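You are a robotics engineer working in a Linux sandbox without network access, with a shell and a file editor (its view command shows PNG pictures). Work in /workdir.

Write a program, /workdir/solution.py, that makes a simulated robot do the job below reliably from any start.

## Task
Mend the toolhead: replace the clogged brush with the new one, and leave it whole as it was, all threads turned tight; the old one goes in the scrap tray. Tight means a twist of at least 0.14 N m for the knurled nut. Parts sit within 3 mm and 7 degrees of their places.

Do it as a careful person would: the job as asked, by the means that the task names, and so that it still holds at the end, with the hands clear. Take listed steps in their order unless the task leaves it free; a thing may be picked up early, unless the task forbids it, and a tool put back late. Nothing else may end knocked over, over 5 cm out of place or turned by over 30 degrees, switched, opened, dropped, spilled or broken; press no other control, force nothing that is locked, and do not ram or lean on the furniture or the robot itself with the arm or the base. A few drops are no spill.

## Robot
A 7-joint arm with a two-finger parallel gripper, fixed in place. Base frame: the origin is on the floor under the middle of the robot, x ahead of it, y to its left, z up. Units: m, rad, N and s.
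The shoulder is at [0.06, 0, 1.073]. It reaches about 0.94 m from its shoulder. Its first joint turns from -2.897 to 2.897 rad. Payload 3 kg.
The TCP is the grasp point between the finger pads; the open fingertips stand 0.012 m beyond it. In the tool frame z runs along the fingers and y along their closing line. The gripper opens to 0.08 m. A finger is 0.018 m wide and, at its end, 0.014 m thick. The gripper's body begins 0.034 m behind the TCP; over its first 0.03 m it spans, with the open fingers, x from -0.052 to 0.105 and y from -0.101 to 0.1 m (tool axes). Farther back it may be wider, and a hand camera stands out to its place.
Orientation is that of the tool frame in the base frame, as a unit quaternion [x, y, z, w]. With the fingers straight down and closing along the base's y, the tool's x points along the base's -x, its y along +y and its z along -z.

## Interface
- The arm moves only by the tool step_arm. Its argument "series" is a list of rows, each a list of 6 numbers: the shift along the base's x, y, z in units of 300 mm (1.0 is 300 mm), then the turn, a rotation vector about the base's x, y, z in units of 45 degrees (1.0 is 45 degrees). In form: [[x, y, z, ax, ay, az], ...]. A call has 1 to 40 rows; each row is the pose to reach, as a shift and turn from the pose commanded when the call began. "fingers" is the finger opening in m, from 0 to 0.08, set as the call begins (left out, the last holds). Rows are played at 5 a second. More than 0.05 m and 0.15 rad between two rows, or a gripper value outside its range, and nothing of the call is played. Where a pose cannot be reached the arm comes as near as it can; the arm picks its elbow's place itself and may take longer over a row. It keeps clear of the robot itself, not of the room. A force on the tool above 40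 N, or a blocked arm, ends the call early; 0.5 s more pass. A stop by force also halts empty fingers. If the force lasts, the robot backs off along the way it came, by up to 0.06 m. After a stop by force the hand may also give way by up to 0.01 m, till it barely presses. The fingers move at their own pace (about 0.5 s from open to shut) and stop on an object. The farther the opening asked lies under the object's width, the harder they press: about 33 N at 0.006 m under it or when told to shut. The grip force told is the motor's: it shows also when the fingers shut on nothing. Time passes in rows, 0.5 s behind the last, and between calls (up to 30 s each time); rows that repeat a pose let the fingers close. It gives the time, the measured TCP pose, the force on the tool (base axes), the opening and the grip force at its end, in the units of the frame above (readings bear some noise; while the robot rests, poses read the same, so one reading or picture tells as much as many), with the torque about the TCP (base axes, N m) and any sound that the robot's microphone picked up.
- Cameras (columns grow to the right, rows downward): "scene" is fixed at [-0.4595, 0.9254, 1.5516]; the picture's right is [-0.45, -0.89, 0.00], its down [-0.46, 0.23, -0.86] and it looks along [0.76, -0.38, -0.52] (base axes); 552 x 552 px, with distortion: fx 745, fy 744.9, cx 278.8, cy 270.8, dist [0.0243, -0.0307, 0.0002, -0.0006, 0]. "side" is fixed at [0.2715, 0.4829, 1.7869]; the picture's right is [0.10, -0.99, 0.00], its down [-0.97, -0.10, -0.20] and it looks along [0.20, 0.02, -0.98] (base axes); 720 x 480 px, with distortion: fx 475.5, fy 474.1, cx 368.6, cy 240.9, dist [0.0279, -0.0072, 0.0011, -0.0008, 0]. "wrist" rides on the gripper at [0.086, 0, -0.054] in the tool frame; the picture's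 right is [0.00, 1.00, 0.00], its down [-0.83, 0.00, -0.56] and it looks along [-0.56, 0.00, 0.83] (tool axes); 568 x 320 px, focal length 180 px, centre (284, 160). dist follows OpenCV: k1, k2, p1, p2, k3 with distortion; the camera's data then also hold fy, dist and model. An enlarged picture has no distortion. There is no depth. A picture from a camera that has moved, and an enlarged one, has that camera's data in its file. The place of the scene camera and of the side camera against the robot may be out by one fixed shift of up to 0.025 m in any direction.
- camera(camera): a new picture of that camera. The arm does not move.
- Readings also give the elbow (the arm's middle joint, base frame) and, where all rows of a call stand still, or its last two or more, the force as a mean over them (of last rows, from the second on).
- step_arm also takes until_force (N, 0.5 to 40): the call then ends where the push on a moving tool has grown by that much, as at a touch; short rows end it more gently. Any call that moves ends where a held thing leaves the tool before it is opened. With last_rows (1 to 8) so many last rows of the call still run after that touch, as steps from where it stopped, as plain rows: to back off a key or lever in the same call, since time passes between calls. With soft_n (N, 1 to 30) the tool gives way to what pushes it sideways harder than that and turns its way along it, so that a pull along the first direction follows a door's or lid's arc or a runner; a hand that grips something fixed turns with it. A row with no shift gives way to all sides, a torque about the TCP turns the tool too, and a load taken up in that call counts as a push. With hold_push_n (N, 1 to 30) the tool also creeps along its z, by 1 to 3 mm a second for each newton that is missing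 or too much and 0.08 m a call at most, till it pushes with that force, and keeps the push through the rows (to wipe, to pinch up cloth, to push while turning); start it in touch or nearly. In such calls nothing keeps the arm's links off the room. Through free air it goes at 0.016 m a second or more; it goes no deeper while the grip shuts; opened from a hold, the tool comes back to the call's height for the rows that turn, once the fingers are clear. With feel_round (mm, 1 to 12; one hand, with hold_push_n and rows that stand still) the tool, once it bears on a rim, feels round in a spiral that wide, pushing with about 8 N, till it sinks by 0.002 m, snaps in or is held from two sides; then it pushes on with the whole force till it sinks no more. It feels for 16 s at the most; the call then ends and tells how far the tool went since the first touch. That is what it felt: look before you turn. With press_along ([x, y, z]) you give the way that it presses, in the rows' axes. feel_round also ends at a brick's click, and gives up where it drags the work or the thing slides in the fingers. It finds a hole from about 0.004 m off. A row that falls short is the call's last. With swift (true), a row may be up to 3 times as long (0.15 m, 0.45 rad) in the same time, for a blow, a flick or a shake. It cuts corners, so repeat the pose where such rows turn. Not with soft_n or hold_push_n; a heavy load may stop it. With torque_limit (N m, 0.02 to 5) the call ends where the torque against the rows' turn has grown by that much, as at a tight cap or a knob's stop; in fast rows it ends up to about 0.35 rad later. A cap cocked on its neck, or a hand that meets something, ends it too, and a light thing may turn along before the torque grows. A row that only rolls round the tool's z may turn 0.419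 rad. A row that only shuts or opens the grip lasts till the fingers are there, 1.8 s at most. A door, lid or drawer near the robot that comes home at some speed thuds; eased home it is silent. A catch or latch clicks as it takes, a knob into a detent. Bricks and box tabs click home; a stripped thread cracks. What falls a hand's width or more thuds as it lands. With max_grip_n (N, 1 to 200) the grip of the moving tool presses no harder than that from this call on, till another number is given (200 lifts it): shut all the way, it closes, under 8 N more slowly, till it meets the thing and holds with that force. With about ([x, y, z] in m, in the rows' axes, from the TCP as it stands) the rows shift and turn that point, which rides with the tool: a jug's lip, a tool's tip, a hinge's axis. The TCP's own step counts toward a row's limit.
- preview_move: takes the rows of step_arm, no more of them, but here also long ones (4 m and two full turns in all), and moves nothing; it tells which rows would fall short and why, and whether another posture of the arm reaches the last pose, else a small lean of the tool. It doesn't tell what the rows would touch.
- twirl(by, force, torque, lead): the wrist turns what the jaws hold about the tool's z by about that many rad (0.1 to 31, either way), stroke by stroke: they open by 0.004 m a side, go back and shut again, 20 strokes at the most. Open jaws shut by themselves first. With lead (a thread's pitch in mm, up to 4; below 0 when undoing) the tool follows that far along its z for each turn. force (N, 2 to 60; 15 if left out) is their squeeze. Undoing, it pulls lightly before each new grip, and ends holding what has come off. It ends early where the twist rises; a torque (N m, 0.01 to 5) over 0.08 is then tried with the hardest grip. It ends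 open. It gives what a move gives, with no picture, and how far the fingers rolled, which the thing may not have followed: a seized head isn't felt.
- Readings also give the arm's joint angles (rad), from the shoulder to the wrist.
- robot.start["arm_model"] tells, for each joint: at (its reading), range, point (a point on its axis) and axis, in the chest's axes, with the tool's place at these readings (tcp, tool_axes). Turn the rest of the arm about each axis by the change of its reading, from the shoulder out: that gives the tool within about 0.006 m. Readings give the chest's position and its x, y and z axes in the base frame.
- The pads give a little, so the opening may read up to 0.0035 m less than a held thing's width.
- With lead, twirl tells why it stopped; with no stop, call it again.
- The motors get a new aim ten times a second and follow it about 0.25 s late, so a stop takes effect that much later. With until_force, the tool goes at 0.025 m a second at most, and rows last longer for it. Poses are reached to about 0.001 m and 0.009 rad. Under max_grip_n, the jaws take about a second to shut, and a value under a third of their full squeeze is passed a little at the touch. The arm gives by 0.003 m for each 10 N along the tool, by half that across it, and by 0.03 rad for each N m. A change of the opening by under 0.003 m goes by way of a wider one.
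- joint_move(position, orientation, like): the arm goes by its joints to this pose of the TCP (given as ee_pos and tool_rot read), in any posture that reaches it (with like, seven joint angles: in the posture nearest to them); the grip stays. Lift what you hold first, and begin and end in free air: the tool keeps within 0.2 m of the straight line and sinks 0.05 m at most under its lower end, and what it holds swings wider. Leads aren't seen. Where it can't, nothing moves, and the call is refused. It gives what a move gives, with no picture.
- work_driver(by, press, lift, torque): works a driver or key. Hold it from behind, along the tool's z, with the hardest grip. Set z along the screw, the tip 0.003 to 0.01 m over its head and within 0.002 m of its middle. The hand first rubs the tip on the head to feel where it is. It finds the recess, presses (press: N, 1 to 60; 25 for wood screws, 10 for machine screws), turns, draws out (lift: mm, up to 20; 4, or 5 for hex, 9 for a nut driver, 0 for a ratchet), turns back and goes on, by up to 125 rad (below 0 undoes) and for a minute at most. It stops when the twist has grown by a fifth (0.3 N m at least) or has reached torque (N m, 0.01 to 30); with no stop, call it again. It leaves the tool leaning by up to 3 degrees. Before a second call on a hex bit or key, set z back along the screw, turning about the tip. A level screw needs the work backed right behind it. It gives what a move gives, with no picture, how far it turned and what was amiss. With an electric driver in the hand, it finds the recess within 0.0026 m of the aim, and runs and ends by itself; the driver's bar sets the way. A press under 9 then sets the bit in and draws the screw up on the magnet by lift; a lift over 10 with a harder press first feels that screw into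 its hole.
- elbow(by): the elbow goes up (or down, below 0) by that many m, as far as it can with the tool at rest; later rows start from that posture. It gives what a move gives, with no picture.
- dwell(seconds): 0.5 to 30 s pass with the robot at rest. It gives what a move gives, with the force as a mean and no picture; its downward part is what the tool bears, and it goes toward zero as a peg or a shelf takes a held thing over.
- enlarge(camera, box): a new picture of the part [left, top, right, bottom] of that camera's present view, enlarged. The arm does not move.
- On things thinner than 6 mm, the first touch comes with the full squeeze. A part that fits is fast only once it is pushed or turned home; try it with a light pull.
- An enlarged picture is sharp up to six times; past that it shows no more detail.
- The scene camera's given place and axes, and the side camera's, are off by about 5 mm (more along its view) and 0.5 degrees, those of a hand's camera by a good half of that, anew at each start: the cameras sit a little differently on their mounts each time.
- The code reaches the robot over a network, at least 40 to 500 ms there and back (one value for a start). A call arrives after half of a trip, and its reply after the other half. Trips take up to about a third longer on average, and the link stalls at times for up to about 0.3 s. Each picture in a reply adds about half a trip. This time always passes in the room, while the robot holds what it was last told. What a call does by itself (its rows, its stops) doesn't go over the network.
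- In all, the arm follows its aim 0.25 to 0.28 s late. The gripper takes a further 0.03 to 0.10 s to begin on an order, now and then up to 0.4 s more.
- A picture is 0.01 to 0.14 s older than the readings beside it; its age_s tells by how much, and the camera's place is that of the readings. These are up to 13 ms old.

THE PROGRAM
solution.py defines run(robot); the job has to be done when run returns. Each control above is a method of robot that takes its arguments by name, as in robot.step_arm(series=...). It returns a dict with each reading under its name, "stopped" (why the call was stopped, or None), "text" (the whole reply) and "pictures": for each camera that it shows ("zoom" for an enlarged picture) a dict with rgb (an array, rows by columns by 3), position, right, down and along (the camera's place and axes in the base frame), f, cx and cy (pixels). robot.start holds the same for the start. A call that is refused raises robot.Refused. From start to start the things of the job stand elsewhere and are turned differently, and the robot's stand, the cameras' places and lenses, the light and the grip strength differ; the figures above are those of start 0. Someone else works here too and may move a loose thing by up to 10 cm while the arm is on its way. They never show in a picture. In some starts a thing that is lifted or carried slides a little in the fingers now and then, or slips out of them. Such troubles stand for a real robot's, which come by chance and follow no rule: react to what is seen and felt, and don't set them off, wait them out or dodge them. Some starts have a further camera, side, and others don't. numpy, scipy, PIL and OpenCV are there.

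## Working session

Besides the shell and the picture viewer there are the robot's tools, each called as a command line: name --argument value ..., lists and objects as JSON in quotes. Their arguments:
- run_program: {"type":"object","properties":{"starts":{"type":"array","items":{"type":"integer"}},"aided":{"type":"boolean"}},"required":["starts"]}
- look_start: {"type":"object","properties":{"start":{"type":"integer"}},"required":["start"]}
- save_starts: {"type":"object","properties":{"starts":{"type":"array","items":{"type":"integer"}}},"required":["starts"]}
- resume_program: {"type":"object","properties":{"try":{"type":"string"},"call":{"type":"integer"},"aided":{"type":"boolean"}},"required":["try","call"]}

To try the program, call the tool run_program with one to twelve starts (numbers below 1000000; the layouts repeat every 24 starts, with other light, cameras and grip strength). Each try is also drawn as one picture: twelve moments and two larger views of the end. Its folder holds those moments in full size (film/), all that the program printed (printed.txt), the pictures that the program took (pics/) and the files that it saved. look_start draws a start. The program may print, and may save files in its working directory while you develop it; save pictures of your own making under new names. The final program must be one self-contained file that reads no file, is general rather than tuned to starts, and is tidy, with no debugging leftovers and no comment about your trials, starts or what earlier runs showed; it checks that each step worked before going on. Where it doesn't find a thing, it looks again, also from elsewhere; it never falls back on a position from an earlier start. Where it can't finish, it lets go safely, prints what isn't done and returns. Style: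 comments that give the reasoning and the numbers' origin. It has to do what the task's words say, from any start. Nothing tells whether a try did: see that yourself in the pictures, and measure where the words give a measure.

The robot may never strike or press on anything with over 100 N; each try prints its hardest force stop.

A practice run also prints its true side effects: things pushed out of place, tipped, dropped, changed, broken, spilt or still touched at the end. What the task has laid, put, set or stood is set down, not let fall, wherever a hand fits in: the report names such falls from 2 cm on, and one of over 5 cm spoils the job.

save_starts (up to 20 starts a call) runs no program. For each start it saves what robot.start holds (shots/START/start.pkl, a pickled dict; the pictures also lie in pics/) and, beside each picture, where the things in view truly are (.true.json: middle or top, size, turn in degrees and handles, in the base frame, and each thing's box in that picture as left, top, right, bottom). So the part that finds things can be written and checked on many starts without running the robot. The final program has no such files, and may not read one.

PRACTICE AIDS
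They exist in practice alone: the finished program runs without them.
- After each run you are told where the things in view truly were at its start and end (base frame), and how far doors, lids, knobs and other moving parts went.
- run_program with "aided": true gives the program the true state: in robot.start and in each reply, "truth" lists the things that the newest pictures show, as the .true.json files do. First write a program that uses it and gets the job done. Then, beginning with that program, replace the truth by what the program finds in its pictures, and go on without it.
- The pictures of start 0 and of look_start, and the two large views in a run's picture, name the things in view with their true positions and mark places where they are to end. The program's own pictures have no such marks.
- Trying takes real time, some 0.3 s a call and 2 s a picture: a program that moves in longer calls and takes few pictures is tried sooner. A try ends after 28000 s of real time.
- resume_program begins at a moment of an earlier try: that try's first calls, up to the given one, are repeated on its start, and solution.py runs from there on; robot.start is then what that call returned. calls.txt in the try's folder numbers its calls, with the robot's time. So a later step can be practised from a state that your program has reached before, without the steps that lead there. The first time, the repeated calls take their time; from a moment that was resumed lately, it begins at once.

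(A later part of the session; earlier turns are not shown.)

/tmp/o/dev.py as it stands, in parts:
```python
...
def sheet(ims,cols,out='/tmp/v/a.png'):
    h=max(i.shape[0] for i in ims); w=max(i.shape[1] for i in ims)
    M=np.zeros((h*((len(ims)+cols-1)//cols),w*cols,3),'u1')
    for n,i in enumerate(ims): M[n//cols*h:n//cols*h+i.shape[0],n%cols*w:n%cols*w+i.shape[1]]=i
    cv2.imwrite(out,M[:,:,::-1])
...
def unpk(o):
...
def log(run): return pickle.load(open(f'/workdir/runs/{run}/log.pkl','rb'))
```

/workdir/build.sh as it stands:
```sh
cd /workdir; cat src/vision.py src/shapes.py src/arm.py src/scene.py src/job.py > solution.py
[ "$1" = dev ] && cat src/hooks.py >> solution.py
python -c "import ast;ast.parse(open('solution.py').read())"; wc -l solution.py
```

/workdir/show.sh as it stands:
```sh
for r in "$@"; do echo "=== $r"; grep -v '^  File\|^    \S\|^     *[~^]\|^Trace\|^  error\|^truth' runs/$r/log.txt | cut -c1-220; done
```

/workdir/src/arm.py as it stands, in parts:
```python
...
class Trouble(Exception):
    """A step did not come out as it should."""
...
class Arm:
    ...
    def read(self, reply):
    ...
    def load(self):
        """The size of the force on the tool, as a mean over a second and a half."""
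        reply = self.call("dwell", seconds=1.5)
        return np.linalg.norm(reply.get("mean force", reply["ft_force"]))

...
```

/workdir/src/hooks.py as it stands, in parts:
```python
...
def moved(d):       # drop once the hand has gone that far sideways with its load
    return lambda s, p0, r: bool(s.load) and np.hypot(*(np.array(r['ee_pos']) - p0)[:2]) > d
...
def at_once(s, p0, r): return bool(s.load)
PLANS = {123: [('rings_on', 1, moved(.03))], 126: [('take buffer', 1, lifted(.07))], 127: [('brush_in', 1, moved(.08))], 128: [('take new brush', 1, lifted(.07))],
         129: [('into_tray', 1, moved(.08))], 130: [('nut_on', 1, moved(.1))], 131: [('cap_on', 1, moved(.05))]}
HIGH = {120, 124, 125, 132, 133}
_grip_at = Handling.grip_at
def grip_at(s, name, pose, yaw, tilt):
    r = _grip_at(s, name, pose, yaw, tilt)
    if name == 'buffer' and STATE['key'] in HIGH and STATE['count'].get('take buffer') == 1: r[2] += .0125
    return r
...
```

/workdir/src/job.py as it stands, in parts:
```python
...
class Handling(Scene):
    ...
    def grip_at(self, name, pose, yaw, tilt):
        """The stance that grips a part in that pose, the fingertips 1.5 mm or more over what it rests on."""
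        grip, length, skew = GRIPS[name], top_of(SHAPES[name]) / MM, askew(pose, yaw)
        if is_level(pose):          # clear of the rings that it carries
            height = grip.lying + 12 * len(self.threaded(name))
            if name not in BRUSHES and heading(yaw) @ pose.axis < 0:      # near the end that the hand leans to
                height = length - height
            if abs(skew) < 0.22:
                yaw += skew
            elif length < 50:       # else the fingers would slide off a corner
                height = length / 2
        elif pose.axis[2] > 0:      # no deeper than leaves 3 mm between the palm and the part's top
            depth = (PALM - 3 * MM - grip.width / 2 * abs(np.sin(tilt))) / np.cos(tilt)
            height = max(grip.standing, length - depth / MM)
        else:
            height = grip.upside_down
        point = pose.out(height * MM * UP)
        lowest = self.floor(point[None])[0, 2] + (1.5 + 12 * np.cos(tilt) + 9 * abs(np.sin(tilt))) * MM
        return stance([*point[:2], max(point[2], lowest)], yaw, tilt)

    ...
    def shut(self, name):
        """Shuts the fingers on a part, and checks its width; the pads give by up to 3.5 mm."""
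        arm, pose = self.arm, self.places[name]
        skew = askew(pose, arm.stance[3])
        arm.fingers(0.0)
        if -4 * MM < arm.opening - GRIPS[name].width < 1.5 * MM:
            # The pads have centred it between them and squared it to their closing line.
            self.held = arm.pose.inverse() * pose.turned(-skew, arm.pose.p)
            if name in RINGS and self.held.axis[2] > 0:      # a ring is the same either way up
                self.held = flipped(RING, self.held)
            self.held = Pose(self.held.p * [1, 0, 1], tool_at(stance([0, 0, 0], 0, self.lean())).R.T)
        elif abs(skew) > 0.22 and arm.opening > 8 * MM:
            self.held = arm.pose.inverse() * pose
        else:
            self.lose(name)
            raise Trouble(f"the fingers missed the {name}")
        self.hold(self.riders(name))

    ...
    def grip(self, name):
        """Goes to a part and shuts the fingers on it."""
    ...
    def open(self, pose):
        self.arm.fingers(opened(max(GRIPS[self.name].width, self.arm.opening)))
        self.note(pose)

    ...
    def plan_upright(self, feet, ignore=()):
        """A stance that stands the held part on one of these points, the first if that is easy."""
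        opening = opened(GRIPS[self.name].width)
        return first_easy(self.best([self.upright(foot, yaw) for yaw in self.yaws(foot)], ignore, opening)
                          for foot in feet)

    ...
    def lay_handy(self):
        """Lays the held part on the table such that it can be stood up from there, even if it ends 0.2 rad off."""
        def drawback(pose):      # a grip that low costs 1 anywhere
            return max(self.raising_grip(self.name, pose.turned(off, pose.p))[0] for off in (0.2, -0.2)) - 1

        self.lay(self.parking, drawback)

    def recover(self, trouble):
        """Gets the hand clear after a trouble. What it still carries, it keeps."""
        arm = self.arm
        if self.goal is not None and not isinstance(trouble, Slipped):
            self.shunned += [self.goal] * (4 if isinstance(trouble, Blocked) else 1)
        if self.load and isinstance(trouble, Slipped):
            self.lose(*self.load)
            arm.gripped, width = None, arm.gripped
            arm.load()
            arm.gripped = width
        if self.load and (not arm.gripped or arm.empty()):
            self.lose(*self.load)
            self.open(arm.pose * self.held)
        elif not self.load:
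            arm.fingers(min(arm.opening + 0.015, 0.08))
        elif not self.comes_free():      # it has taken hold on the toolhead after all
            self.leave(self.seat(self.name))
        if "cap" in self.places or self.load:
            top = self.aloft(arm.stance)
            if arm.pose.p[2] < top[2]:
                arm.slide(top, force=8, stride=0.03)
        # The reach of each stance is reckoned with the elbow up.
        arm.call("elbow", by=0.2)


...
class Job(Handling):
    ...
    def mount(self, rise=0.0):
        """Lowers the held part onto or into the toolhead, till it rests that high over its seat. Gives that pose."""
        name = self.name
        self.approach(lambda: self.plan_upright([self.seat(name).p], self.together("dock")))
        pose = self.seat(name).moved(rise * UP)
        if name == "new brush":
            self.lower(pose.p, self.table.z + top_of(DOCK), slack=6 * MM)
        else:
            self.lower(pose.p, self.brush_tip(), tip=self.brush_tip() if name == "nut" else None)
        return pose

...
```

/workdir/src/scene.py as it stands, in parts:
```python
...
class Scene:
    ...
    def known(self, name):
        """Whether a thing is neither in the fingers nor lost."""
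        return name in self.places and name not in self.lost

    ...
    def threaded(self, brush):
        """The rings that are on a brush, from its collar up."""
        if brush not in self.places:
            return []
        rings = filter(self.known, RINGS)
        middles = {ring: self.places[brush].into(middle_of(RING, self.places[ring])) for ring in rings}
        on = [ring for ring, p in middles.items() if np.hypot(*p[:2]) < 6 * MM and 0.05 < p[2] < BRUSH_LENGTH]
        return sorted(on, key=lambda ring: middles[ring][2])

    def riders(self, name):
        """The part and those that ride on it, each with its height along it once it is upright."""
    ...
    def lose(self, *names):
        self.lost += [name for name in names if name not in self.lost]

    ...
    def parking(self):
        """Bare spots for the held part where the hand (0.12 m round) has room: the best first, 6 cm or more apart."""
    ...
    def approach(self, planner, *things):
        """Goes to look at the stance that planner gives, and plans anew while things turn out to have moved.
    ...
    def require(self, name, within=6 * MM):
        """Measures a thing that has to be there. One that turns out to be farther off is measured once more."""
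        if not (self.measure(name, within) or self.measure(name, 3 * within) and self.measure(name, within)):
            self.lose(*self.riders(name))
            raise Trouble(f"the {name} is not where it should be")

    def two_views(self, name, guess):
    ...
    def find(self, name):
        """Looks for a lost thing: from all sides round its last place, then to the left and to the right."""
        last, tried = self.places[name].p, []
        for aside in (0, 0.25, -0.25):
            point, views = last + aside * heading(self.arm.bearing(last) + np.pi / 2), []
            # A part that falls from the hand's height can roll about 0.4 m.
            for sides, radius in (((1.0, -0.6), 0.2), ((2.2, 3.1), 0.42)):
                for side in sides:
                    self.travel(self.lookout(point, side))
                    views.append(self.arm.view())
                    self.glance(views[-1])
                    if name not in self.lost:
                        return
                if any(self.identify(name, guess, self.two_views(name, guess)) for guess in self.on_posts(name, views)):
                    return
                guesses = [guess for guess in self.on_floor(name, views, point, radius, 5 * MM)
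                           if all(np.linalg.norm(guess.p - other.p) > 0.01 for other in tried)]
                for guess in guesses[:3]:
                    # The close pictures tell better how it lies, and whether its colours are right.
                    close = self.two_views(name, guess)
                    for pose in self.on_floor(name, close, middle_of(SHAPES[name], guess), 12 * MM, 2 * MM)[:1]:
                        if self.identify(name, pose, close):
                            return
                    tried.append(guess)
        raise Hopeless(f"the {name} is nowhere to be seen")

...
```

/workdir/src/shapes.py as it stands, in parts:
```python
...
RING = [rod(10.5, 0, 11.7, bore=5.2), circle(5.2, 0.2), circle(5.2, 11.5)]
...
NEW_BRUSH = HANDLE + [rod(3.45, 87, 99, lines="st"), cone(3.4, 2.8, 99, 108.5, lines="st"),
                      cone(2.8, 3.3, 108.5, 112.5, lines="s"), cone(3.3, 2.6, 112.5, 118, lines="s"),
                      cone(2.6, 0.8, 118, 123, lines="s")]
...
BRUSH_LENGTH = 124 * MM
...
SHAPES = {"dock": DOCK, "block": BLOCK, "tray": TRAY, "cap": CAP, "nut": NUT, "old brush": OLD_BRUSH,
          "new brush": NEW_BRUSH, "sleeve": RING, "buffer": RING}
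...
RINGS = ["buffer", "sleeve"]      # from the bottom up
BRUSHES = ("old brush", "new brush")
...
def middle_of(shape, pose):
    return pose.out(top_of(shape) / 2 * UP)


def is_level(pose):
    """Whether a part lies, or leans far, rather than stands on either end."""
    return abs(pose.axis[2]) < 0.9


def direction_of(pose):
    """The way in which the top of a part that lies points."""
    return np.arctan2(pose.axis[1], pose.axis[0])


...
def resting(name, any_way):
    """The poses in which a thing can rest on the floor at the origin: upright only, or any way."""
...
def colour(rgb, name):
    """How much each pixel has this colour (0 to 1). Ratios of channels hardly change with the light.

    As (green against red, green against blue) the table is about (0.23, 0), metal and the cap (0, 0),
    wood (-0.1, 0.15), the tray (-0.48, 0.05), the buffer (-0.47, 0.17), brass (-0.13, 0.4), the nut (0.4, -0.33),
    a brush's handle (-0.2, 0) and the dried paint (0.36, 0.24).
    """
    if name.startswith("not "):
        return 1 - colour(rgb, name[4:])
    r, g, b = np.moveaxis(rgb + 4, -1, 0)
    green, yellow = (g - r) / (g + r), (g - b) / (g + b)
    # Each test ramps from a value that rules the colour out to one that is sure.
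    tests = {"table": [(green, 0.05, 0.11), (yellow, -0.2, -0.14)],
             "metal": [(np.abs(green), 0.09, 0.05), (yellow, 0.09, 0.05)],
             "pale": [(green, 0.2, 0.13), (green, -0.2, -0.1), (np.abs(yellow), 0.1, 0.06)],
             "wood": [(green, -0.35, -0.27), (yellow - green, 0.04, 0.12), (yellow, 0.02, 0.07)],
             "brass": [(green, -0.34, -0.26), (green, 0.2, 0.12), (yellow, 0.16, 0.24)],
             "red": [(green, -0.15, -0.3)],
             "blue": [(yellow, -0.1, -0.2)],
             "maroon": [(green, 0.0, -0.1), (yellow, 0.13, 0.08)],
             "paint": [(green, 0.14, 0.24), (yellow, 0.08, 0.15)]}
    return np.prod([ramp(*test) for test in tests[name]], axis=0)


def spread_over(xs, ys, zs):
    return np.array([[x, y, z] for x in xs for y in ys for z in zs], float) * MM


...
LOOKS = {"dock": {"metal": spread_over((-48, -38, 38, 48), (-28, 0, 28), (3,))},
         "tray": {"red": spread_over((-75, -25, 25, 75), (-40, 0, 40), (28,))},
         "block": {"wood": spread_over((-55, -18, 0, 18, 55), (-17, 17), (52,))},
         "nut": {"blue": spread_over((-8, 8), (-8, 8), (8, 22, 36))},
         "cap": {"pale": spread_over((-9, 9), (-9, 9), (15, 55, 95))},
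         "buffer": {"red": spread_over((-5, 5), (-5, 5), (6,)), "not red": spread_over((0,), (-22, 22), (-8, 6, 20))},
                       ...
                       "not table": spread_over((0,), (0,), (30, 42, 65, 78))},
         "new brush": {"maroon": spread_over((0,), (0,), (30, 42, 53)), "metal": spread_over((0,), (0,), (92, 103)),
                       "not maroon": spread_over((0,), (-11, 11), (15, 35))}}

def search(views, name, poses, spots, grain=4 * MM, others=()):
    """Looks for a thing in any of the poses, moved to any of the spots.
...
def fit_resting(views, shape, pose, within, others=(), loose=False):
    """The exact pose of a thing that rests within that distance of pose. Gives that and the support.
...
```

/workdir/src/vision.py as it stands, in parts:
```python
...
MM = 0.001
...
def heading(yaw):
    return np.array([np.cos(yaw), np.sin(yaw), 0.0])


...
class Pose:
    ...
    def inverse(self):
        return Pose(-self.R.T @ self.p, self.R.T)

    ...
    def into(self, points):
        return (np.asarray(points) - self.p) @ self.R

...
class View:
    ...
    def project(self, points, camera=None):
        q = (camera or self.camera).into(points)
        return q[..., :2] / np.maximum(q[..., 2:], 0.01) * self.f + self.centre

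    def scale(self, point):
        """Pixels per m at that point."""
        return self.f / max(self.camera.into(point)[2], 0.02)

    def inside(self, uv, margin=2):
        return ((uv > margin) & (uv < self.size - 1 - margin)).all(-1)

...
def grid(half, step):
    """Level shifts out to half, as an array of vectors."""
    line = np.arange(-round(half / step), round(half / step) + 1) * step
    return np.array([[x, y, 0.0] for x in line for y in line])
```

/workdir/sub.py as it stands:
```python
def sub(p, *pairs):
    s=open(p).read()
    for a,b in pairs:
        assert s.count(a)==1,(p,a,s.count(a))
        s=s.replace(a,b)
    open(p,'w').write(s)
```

```bash
cd /workdir && for s in 120 124 125 132 133; do bash show.sh 037_start$s | sed -n '/=== /p;/== take buffer/,/== take old brush/p' | grep -v "best cost\|elbow" | cut -c1-170 | head -42; done; bash show.sh 037_start127 | sed -n '/== brush_in/,$p' | cut -c1-330
```

```text
=== 037_start120
== take buffer call 144 t 347 real 655 cpu 41 
  #146 at [0.4734 0.4744 0.8513] yaw 204 (rel 155) tilt 50 slack 0.270
  #147 measure buffer ok sup 0.97 [0.78 0.5 ] d=[1.1 0.5 0. ] err [ 0.5  0.9 -1.3] tilt 0/0
  #159 shut ['buffer', 'sleeve'] w 0.0200 [-0.0189  0.      0.0162] [ 0.76  0.   -0.64]
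== rings_on call 163 t 377 real 691 cpu 42 
  #165 at [0.3627 0.486  0.8257] yaw 203 (rel 145) tilt 50 slack 0.310
  #166 measure new brush ok sup 0.96  d=[ 0.7 -0.2  0. ] err [-0.4  0.8 -1.7] tilt 0/0
  #167 held buffer sup 0.99 dfoot=[ 0.8  0.3 -1.6] swing 0.028 side 0.001 err [-0.4  0.2 -0.4] tilt 2/1
  #173 held buffer sup 0.99 dfoot=[-0.1  0.  -0.2] swing 0.011 side 0.002 err [-0.3  0.2 -0.5] tilt 1/1
   #185 step_arm p=[0.3644, 0.4858, 0.8252] w=0.0200/43.9 F=[-1.0, -0.2, 0.7] stopped in row 1: TOUCH 
   #186 step_arm p=[0.3642, 0.4856, 0.8252] w=0.0200/43.8 F=[0.3, 0.8, 1.4] stopped in row 1: TOUCH 
  #186 lowered buffer off [ 0.8 -0.4  1.2]
  #190 measure buffer ok sup 0.93 [0.96 0.85] d=[0.4 0.8 0. ] err [-1.   0.6 -1.3] tilt 0/0
== take old brush call 190 t 419 real 757 cpu 47 
=== 037_start124
== take buffer call 147 t 320 real 612 cpu 41 
  #149 at [0.5803 0.5799 0.8524] yaw 213 (rel 165) tilt 50 slack 0.129
  #150 measure buffer ok sup 0.94 [0.82 0.48] d=[ 0.9  0.7 -0. ] err [ 0.3 -0.4 -0.3] tilt 0/0
  #163 shut ['buffer', 'sleeve'] w 0.0199 [-0.019 -0.     0.016] [ 0.77  0.   -0.64]
== rings_on call 167 t 345 real 640 cpu 43 
  #170 at [0.4532 0.6103 0.8267] yaw 212 (rel 155) tilt 50 slack 0.171
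  #171 measure new brush ok sup 0.92  d=[-0.3 -0.5  0. ] err [-0.  -0.2 -0.6] tilt 0/0
  #172 held buffer sup 0.92 dfoot=[-0.1 -0.  -0.5] swing -0.011 side 0.004 err [ 0.1 -0.1 -0.3] tilt 0/0
  #177 held buffer sup 0.93 dfoot=[-0.1  0.   0.1] swing -0.001 side 0.005 err [ 0.5  0.1 -1. ] tilt 0/1
   #191 step_arm p=[0.4532, 0.6101, 0.8267] w=0.0199/35.2 F=[-0.1, 0.4, 1.6] stopped in row 1: TOUCH 
   #192 step_arm p=[0.4531, 0.61, 0.8267] w=0.0199/35.1 F=[-0.1, 0.1, 2.1] stopped in row 1: TOUCH 
  #192 lowered buffer off [-0.5 -0.2  0.1]
  #196 measure buffer ok sup 0.89 [0.91 0.86] d=[ 0.1  0.1 -0. ] err [ 0.1 -0.1 -0.3] tilt 0/0
== take old brush call 196 t 383 real 697 cpu 48 
=== 037_start125
== take buffer call 140 t 313 real 633 cpu 40 
  #143 at [0.508  0.5799 0.852 ] yaw 207 (rel 155) tilt 50 slack 0.171
  #144 measure buffer ok sup 0.95 [0.76 0.51] d=[-1.7 -0.9 -0. ] err [-0.7 -0.  -0.6] tilt 0/0
  #158 shut ['buffer', 'sleeve'] w 0.0199 [-0.019   0.      0.0159] [ 0.77  0.   -0.64]
== rings_on call 162 t 342 real 666 cpu 43 
  #164 at [0.4324 0.7847 0.8263] yaw 220 (rel 155) tilt 50 slack 0.033
  #165 measure new brush ok sup 0.90  d=[ 0.9 -0.9  0. ] err [-0.7 -0.2 -1. ] tilt 0/0
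  #166 held buffer sup 0.99 dfoot=[ 1.2 -0.2 -0.5] swing 0.024 side 0.000 err [-1.9 -0.1  0.2] tilt 2/0
  #170 held buffer sup 0.98 dfoot=[-0.5  0.   0.2] swing 0.002 side -0.001 err [-1.9 -0.4 -0.7] tilt 0/1
   #180 step_arm p=[0.4336, 0.7836, 0.8261] w=0.0199/33.6 F=[-0.3, 0.0, 1.1] stopped in row 1: TOUCH 
   #181 step_arm p=[0.4337, 0.7836, 0.8261] w=0.0199/34.0 F=[-0.7, 0.6, 1.7] stopped in row 1: TOUCH 
  #181 lowered buffer off [0.9 0.6 0.6]
  #187 measure buffer ok sup 0.90 [0.88 0.84] d=[ 0.6  0.3 -0. ] err [-1.1 -0.9 -0.6] tilt 0/0
== take old brush call 187 t 378 real 721 cpu 48 
=== 037_start132
== take buffer call 143 t 367 real 696 cpu 43 
  #145 at [0.4742 0.5438 0.8521] yaw 218 (rel 165) tilt 50 slack 0.221
  #146 measure buffer ok sup 0.91 [0.8 0.5] d=[ 0.5 -0.1  0. ] err [ 0.7 -0.3 -0.6] tilt 0/0
  #157 shut ['buffer', 'sleeve'] w 0.0201 [-0.0183  0.      0.016 ] [ 0.76  0.   -0.65]
== rings_on call 161 t 398 real 724 cpu 45 
  #163 at [0.4145 0.6276 0.8259] yaw 196 (rel 135) tilt 50 slack 0.157
  #164 measure new brush ok sup 0.92  d=[ 0.3 -0.   0. ] err [ 0.1 -0.3 -0.9] tilt 0/0
  #165 held buffer sup 0.98 dfoot=[ 0.1  0.1 -0.4] swing 0.023 side 0.001 err [ 0.  -0.7 -0.4] tilt 1/1
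  #169 held buffer sup 0.98 dfoot=[ 0.1  0.  -0.4] swing 0.015 side 0.002 err [-0.2 -0.5  0. ] tilt 1/1
   #183 step_arm p=[0.4145, 0.6281, 0.8259] w=0.0200/31.7 F=[-0.5, 0.1, -0.2] stopped in row 1: TOUCH 
   #184 step_arm p=[0.4144, 0.6279, 0.8258] w=0.0200/32.0 F=[-0.1, -0.2, 1.6] stopped in row 1: TOUCH 
  #184 lowered buffer off [0.  0.3 0.6]
  #188 measure buffer ok sup 0.89 [0.85 0.83] d=[-0.1 -0.  -0. ] err [ 0.1 -0.3 -0.6] tilt 0/0
== take old brush call 188 t 443 real 786 cpu 50 
=== 037_start133
== take buffer call 144 t 345 real 676 cpu 42 
  #147 at [0.5801 0.58   0.8526] yaw 223 (rel 175) tilt 50 slack 0.130
  #148 measure buffer ok sup 0.93 [0.71 0.5 ] d=[ 0.   0.3 -0. ] err [-0.8  0.3 -0.1] tilt 0/0
  #161 shut ['buffer', 'sleeve'] w 0.0201 [-0.0182  0.      0.0159] [ 0.76  0.   -0.65]
== rings_on call 166 t 377 real 706 cpu 44 
  #169 at [0.4872 0.7943 0.8262] yaw 237 (rel 175) tilt 50 slack 0.005
  #170 measure new brush ok sup 0.90  d=[-0.1  0.5  0. ] err [ 0.3  0.2 -0.4] tilt 0/0
  #171 held buffer sup 0.99 dfoot=[-0.4 -0.  -0.9] swing 0.007 side 0.002 err [ 0.4 -0.   0.3] tilt 0/2
  #176 held buffer sup 0.98 dfoot=[-0.5  0.2 -0.2] swing 0.018 side -0.001 err [-0.  -0.2  0.2] tilt 1/2
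   #189 step_arm p=[0.4878, 0.7959, 0.8262] w=0.0199/44.7 F=[-0.9, -0.5, 0.9] stopped in row 1: TOUCH 
   #190 step_arm p=[0.4878, 0.7962, 0.8261] w=0.0200/45.0 F=[-0.5, -0.3, 1.7] stopped in row 1: TOUCH 
  #190 lowered buffer off [ 0.4  0.5 -0.1]
  #197 measure buffer ok sup 0.85 [0.83 0.92] d=[ 0.7  1.3 -0. ] err [ 0.   0.4 -0.1] tilt 0/0
== take old brush call 197 t 426 real 767 cpu 49 
== brush_in call 263 t 497 real 854 cpu 61 
   #264 INJECTED DROP at [0.551, 0.5405, 1.021]
Trouble: a part slipped from the fingers
   #267 dwell p=[0.5508, 0.5408, 1.0209] w=0.0000/29.2 F=[-0.02, 0.17, 0.0]  
   #269 elbow [0.216, 0.1413, 1.3242] [0.625, 0.456, 0.297, 1.709, -0.789, 0.712, -1.878] None
   #269 elbow p=[0.5508, 0.5408, 1.0209] w=0.0312/0.1 F=[-0.1, -0.4, 0.5]  {'out of reach, approached as far as the arm can': 'row 1'}
== find new brush call 269 t 507 real 867 cpu 62 lost ['new brush', 'buffer', 'sleeve']
  #274 on_posts new brush []
  #274 on_floor new brush r=0.200 [([0.746, 0.406, 0.756], 'err [233.7 -22.    7.4] tilt 105/91')]
  #279 on_floor new brush r=0.012 []
  #284 on_posts new brush []
  #284 on_floor new brush r=0.420 [([0.821, 0.351, 0.756], 'err [308.7 -77.    7.4] tilt 75/91'), ([0.551, 0.281, 0.756], 'err [  38.7 -147.     7.4] tilt 105/91'), ([0.501, 0.436, 0.756], 'err [-11.3   8.    7.4] tilt 1
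  #289 on_floor new brush r=0.012 []
  #295 on_floor new brush r=0.012 []
  #301 on_floor new brush r=0.012 [([0.495, 0.434, 0.756], 'err [-17.3   6.    7.4] tilt 75/91')]
  #301 locate new brush NO sup 0.48  d=[   1.6 -118.8 -187.6] err [-18.1   4.4   1.7] tilt 75/91
  #301 locate new brush NO sup 0.36 [0.32 0.  ] d=[   2.9 -125.  -179.6] err [-15.    5.8   9.6] tilt 75/91
  #306 on_posts new brush []
  #306 on_floor new brush r=0.200 [([0.171, 0.639, 0.749], 'err [-341.4  211.     0.2] tilt 96/91')]
  #310 on_floor new brush r=0.012 []
  #317 on_posts new brush []
  #317 on_floor new brush r=0.420 [([0.066, 0.909, 0.749], 'err [-446.4  481.     0.2] tilt 96/91'), ([0.666, 0.414, 0.756], 'err [153.6 -14.    7.4] tilt 105/91'), ([0.776, 0.384, 0.756], 'err [263.6 -44.    7.4] tilt 7
  #321 on_floor new brush r=0.012 []
  #326 on_floor new brush r=0.012 []
  #332 on_floor new brush r=0.012 []
  #337 on_posts new brush []
  #337 on_floor new brush r=0.200 [([0.731, 0.273, 0.753], 'err [ 218.8 -155.     4.2] tilt 96/91'), ([0.801, 0.368, 0.756], 'err [288.8 -60.    7.4] tilt 75/91'), ([0.681, 0.308, 0.753], 'err [ 168.8 -120.     4.2] tilt
  #341 on_floor new brush r=0.012 [([0.737, 0.271, 0.753], 'err [ 224.8 -157.     4.2] tilt 96/91')]
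  #341 locate new brush NO sup 0.48  d=[ 236.2 -304.4 -167.5] err [ 226.1 -154.6   -1.6] tilt 97/91
  #341 locate new brush NO sup 0.27 [0.76 0.  ] d=[ 235.8 -305.1 -169.9] err [ 230.2 -149.9   -2.4] tilt 95/91
  #346 on_floor new brush r=0.012 []
  #350 on_floor new brush r=0.012 [([0.689, 0.3, 0.756], 'err [ 176.8 -128.     7.4] tilt 75/91')]
  #350 locate new brush NO sup 0.42  d=[  93.  -202.9 -180.8] err [ 177.3 -128.     7.9] tilt 75/91
  #350 locate new brush NO sup 0.37 [0.31 0.  ] d=[  99.1 -208.8 -176.5] err [ 180.8 -136.1   14.1] tilt 73/91
  #357 on_posts new brush []
  #357 on_floor new brush r=0.420 [([0.756, 0.253, 0.756], 'err [ 243.8 -175.     7.4] tilt 75/91'), ([0.716, 0.278, 0.756], 'err [ 203.8 -150.     7.4] tilt 75/91'), ([0.916, -0.037, 0.756], 'err [ 403.8 -465.     7.4] 
  #362 on_floor new brush r=0.012 [([0.75, 0.263, 0.753], 'err [ 237.8 -165.     4.2] tilt 96/91')]
  #362 locate new brush NO sup 0.41  d=[ 240.  -307.2 -165.8] err [ 230.  -157.2    0.9] tilt 96/91
  #362 locate new brush NO sup 0.25 [0.74 0.  ] d=[ 243.3 -312.1 -169.2] err [ 238.4 -156.2   -2. ] tilt 95/91
  #367 on_floor new brush r=0.012 [([0.722, 0.282, 0.753], 'err [ 209.8 -146.     4.2] tilt 96/91')]
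  #367 locate new brush NO sup 0.49  d=[ 222.7 -289.4 -168.6] err [ 210.  -143.    -0.3] tilt 94/91
  #367 locate new brush NO sup 0.30 [0.26 0.  ] d=[ 227.1 -302.1 -168.2] err [ 215.1 -154.6   -0.5] tilt 95/91
  #372 on_floor new brush r=0.012 []
<run_path>.Hopeless: the new brush is nowhere to be seen
Stopping: the new brush is nowhere to be seen
Not done: the new brush is not fitted; the buffer is not fitted; the sleeve is not fitted; the nut is not fitted; the cap is not fitted
real 1376.4928686618805
```

```bash
cd /workdir && cat > /tmp/f1.py <<'E'
import sys,glob; sys.path.insert(0,'/workdir')
exec(open('/workdir/dev.py').read())
L=log('037_start127'); ims=[]
for kind,name,o,tr in L:
    if kind=='floor':
        views,places,lost,around,radius,grain=unpk(o); c=np.array(tr['new brush']['centre'])
        for v in views[-2:]:
            uv=v.project(c)
            if v.inside(uv,10) and len(ims)<8:
                k=v.scale(c)*.09
                M=np.array([[280/k,0,284-uv[0]*280/k],[0,280/k,200-uv[1]*280/k]])
                ims.append(cv2.warpAffine(np.clip(v.rgb,0,255).astype('u1'),M,(568,400),flags=cv2.INTER_CUBIC))
sheet(ims,4)
out=[]
for d in sorted(glob.glob('/workdir/runs/0[23]*_start*')):
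    run=d.split('/')[-1]
    try: L=log(run)
    except Exception: continue
    for kind,name,o,tr in L:
        if kind=='floor' and name=='new brush' and 'new brush' in tr: out.append((run,o,tr))
pickle.dump(out,open('/tmp/nb.pkl','wb')); print([(r,len(o)) for r,o,t in out])
E
python3 /tmp/f1.py
```

```text
[('029_start54', 6), ('029_start54', 6), ('036_start112', 6), ('036_start112', 6), ('037_start127', 6), ('037_start127', 6), ('037_start127', 6), ('037_start127', 6), ('037_start127', 6), ('037_start127', 6), ('037_start127', 6), ('037_start127', 6), ('037_start127', 6), ('037_start127', 6), ('037_start127', 6), ('037_start127', 6), ('037_start127', 6), ('037_start127', 6), ('037_start127', 6), ('037_start127', 6), ('037_start127', 6), ('037_start127', 6), ('037_start127', 6), ('037_start127', 6)]
```

View /tmp/v/a.png

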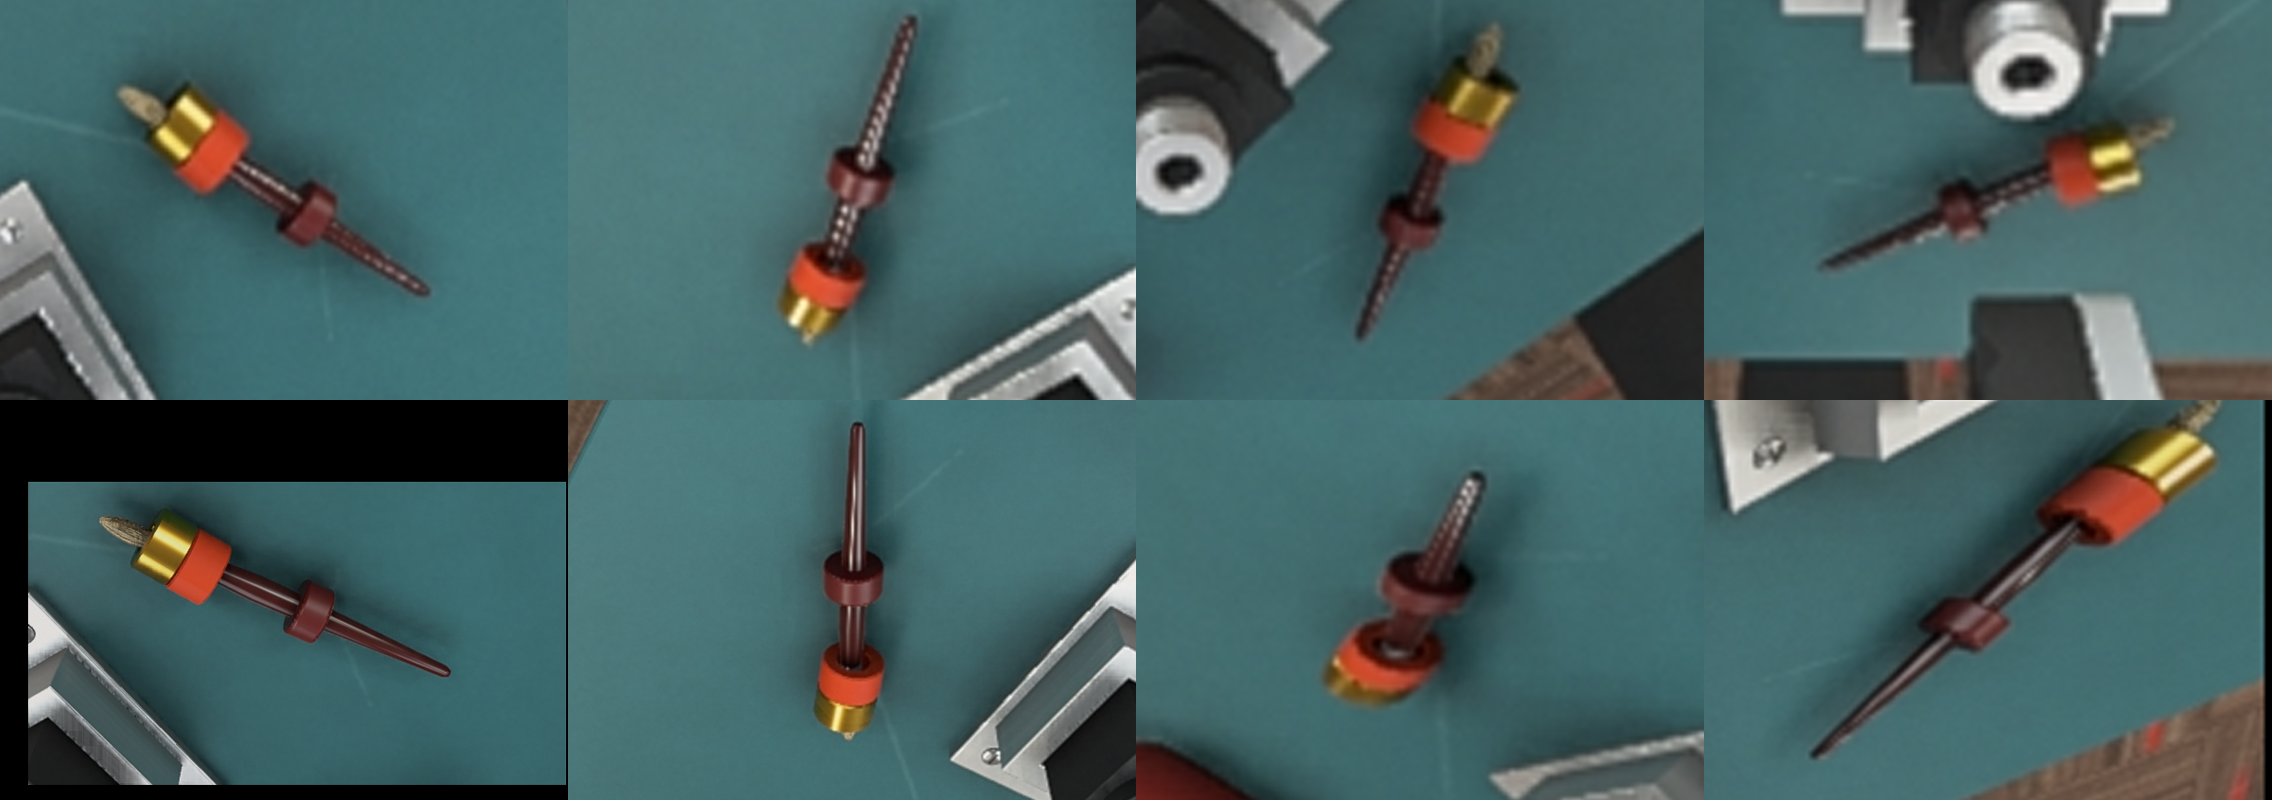

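```bash
cd /workdir && cat > /tmp/f2.py <<'E'
import sys,glob; sys.path.insert(0,'/workdir')
exec(open('/workdir/dev.py').read())
D=pickle.load(open('/tmp/nb.pkl','rb'))
variants={'old':LOOKS['new brush'],
 'new':{"maroon": spread_over((0,), (0,), (30, 42, 53)), "not table": spread_over((0,), (0,), (92, 103, 115)),
        "not maroon": np.vstack([spread_over((0,), (-11, 11), (15, 35)), spread_over((0,), (0,), (92, 103, 115))])}}
import time
for run,o,tr in D:
    views,places,lost,around,radius,grain=unpk(o); c=np.array(tr['new brush']['centre'])
    if np.abs(c-around)[:2].max()>radius+.02: continue
    z=places['dock'].p[2]; spots=around+grid(radius,grain); spots[:,2]=z
    spots=spots[np.hypot(*(spots[:,:2]-places['dock'].p[:2]).T)<.35]
    others=[(SHAPES[n],p) for n,p in places.items() if n not in lost]
    for k,v in variants.items():
        LOOKS['new brush']=v; t=time.time()
        r=search(views,'new brush',resting('new brush',True),spots,grain,others)
        print(run,radius,k,'%.0fs'%(time.time()-t),[(((middle_of(NEW_BRUSH,p)-c)*1e3).round(0).tolist(),round(np.degrees(direction_of(p)))) for p in r[:3]])
    if r and radius<.02:
        P,f=fit_resting(views,NEW_BRUSH,r[0],8*MM,others,loose=True); print('    fit',f,((middle_of(NEW_BRUSH,P)-c)*1e3).round(1),P.axis)
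E
python3 /tmp/f2.py
```

```text
Still running in the background as job /tmp/bash_jobs.1000/46cc7130ac3c (pid 11398).
```

```bash
cat /tmp/bash_jobs.1000/46cc7130ac3c/stdout /tmp/bash_jobs.1000/46cc7130ac3c/stderr; nproc; uptime
```

```text
2
 07:04:53 up 12:25,  0 users,  load average: 1.01, 0.97, 1.09
```

```bash
kill -- -$(cat /tmp/bash_jobs.1000/46cc7130ac3c/pid); cd /workdir && sed -i 's/<.35\]/<.28]/' /tmp/f2.py && timeout 400 python3 -u /tmp/f2.py
```

```text
029_start54 0.2 old 9s [([-2.0, 4.0, 0.0], 80), ([-132.0, -281.0, 0.0], -140), ([198.0, -321.0, 0.0], 115)]
029_start54 0.2 new 35s [([-92.0, -246.0, 7.0], 45), ([-132.0, -281.0, 7.0], 40), ([-47.0, -311.0, 7.0], 135)]
029_start54 0.012 old 1s [([-0.0, -2.0, 0.0], 85)]
029_start54 0.012 new 1s [([-0.0, -2.0, 0.0], 85)]
    fit 0.6502865662005387 [-1.   1.3 -4.5] [ 0.067   0.9904 -0.1205]
036_start112 0.2 old 6s [([1.0, 0.0, 0.0], -55)]
036_start112 0.2 new 15s [([1.0, 0.0, 0.0], -55)]
036_start112 0.012 old 2s [([-1.0, 0.0, 0.0], -55)]
036_start112 0.012 new 2s [([-1.0, 0.0, 0.0], -55)]
    fit 0.725544299478255 [ 0.5  0.  -2.7] [ 0.5369 -0.8421 -0.0519]
037_start127 0.2 old 9s [([234.0, -22.0, 7.0], -25)]
037_start127 0.2 new 32s [([-1.0, 3.0, 0.0], -10), ([144.0, -52.0, 7.0], 45), ([239.0, -27.0, 0.0], 150)]
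037_start127 0.42 old 22s [([39.0, -147.0, 7.0], 150), ([-131.0, -112.0, 7.0], -150), ([-11.0, 8.0, 7.0], 180)]
037_start127 0.42 new 133s [([249.0, -37.0, 0.0], 145), ([279.0, -57.0, 7.0], 145), ([-1.0, -2.0, 0.0], -20)]
037_start127 0.012 old 1s [([-17.0, 6.0, 7.0], 165)]
037_start127 0.012 new 1s [([-1.0, -0.0, 0.0], -15)]
    fit 0.6817295738592295 [-0.1  0.9 -1.3] [ 0.9693 -0.2333 -0.0775]
037_start127 0.42 old 26s [([154.0, -14.0, 7.0], -105), ([264.0, -44.0, 7.0], -40), ([129.0, -39.0, 7.0], 25)]
```

```bash
cd /workdir && python3 - <<'E'
import sys,re; sys.path.insert(0,'/workdir')
from sub import sub
sub('src/shapes.py',
('''    if name.startswith("not "):
        return 1 - colour(rgb, name[4:])
''','''    if " or " in name:
        return np.max([colour(rgb, one) for one in name.split(" or ")], axis=0)
    if name.startswith("not "):
        return 1 - colour(rgb, name[4:])
'''),
('''             "red": [(green, -0.15, -0.3)],
''','''             "red": [(green, -0.15, -0.3)],
             "rubber": [(green, -0.25, -0.35), (yellow, 0.08, 0.13)],
'''),
('''         "new brush": {"maroon": spread_over((0,), (0,), (30, 42, 53)), "metal": spread_over((0,), (0,), (92, 103)),
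''','''         # Its ferrule shows, or else the rings that have slid over it.
         "new brush": {"maroon": spread_over((0,), (0,), (30, 42, 53)),
                       "metal or brass or rubber": spread_over((0,), (0,), (92, 103)),
'''))
s=open('/tmp/f2.py').read()
a=s.index("variants="); b=s.index("import time")
s=s[:a]+"variants={'new':LOOKS['new brush']}\n"+s[b:]
s=s.replace("    others=[","    if radius>.3 and 'seen' in globals(): continue\n    if radius>.3: seen=1\n    others=[")
open('/tmp/f2.py','w').write(s)
E
timeout 400 python3 -u /tmp/f2.py
```

```text
029_start54 0.2 new 9s [([3.0, 19.0, 0.0], 80), ([-132.0, -281.0, 0.0], -140), ([198.0, -321.0, 0.0], 115)]
029_start54 0.012 new 1s [([-0.0, -2.0, 0.0], 85)]
    fit 0.6502865662005387 [-1.   1.3 -4.5] [ 0.067   0.9904 -0.1205]
036_start112 0.2 new 6s [([1.0, 0.0, 0.0], -55)]
036_start112 0.012 new 2s [([-1.0, 0.0, 0.0], -55)]
    fit 0.725544299478255 [ 0.5  0.  -2.7] [ 0.5369 -0.8421 -0.0519]
037_start127 0.2 new 11s [([-1.0, -2.0, 0.0], -20), ([234.0, -22.0, 7.0], -25)]
037_start127 0.42 new 27s [([259.0, -42.0, 0.0], -40), ([-1.0, -2.0, 0.0], -20), ([294.0, -67.0, 0.0], -40)]
037_start127 0.012 new 1s [([-1.0, -2.0, 0.0], -20)]
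    fit 0.6907222060825469 [-0.2  0.9 -1.4] [ 0.9694 -0.2323 -0.0798]
```

```bash
cd /workdir && python3 - <<'E'
import sys,re; sys.path.insert(0,'/workdir')
from sub import sub
sub('src/scene.py',
("middle_of(SHAPES[name], guess), 12 * MM, 2 * MM)[:1]","middle_of(SHAPES[name], guess), 18 * MM, 2 * MM)[:1]"),
('''        if brush not in self.places:
            return []
        rings = filter(self.known, RINGS)
        middles = {ring: self.places[brush].into(middle_of(RING, self.places[ring])) for ring in rings}
        on = [ring for ring, p in middles.items() if np.hypot(*p[:2]) < 6 * MM and 0.05 < p[2] < BRUSH_LENGTH]
        return sorted(on, key=lambda ring: middles[ring][2])
''','''        middles = {ring: self.middle_on(brush, ring) for ring in RINGS if self.known(ring) and brush in self.places}
        on = [ring for ring, p in middles.items() if np.hypot(*p[:2]) < 6 * MM and 0.05 < p[2] < BRUSH_LENGTH]
        return sorted(on, key=lambda ring: middles[ring][2])

    def middle_on(self, brush, ring):
        """A ring's middle in the frame of a brush."""
        return self.places[brush].into(middle_of(RING, self.places[ring]))
'''))
sub('src/job.py',
('''        if is_level(pose):          # clear of the rings that it carries
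            height = grip.lying + 12 * len(self.threaded(name))
            if name not in BRUSHES and heading(yaw) @ pose.axis < 0:      # near the end that the hand leans to
                height = length - height
''','''        if is_level(pose):
            height = grip.lying
            if name in BRUSHES:      # 22 mm beyond its rings' middles, or by its handle if only bristles are left there
                height = max([height, *(self.middle_on(name, ring)[2] / MM + 22 for ring in self.threaded(name))])
                height = height if height < 108 else 25
            elif heading(yaw) @ pose.axis < 0:      # near the end that the hand leans to
                height = length - height
'''),
('''            self.lose(name)
            raise Trouble(f"the fingers missed the {name}")
''','''            self.lose(*self.riders(name))
            raise Trouble(f"the fingers missed the {name}")
'''),
('''    def recover(self, trouble):
''','''    def shake_down(self):
        """Holds a brush upright by its handle, so that its rings slide back to the collar, and lays it down again."""
        self.approach(lambda: self.plan_upright(self.parking()))
        self.lay_handy()

    def recover(self, trouble):
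'''),
('''        if name == "new brush":
            return self.brush_in
''','''        if name == "new brush":
            return self.brush_in if self.held.inverse().p[2] > 48 * MM else self.shake_down
'''))
s=open('src/hooks.py').read()
a=s.index('PLANS = {'); b=s.index('_grip_at = ')
s=s[:a]+'''PLANS = {k: [('brush_in', 1, moved(d))] for k, d in {127: .08, 134: .06, 135: .05, 136: .1, 137: .04, 138: .07, 139: .03, 140: .09}.items()}
HIGH = {141, 142, 143, 144}
'''+s[b:].replace('r[2] += .0125','r[2] += .020')
open('src/hooks.py','w').write(s)
E
bash build.sh dev; python3 -c "import solution"; awk 'length>120' src/{vision,shapes,arm,scene,job}.py
```

```text
2183 solution.py
```

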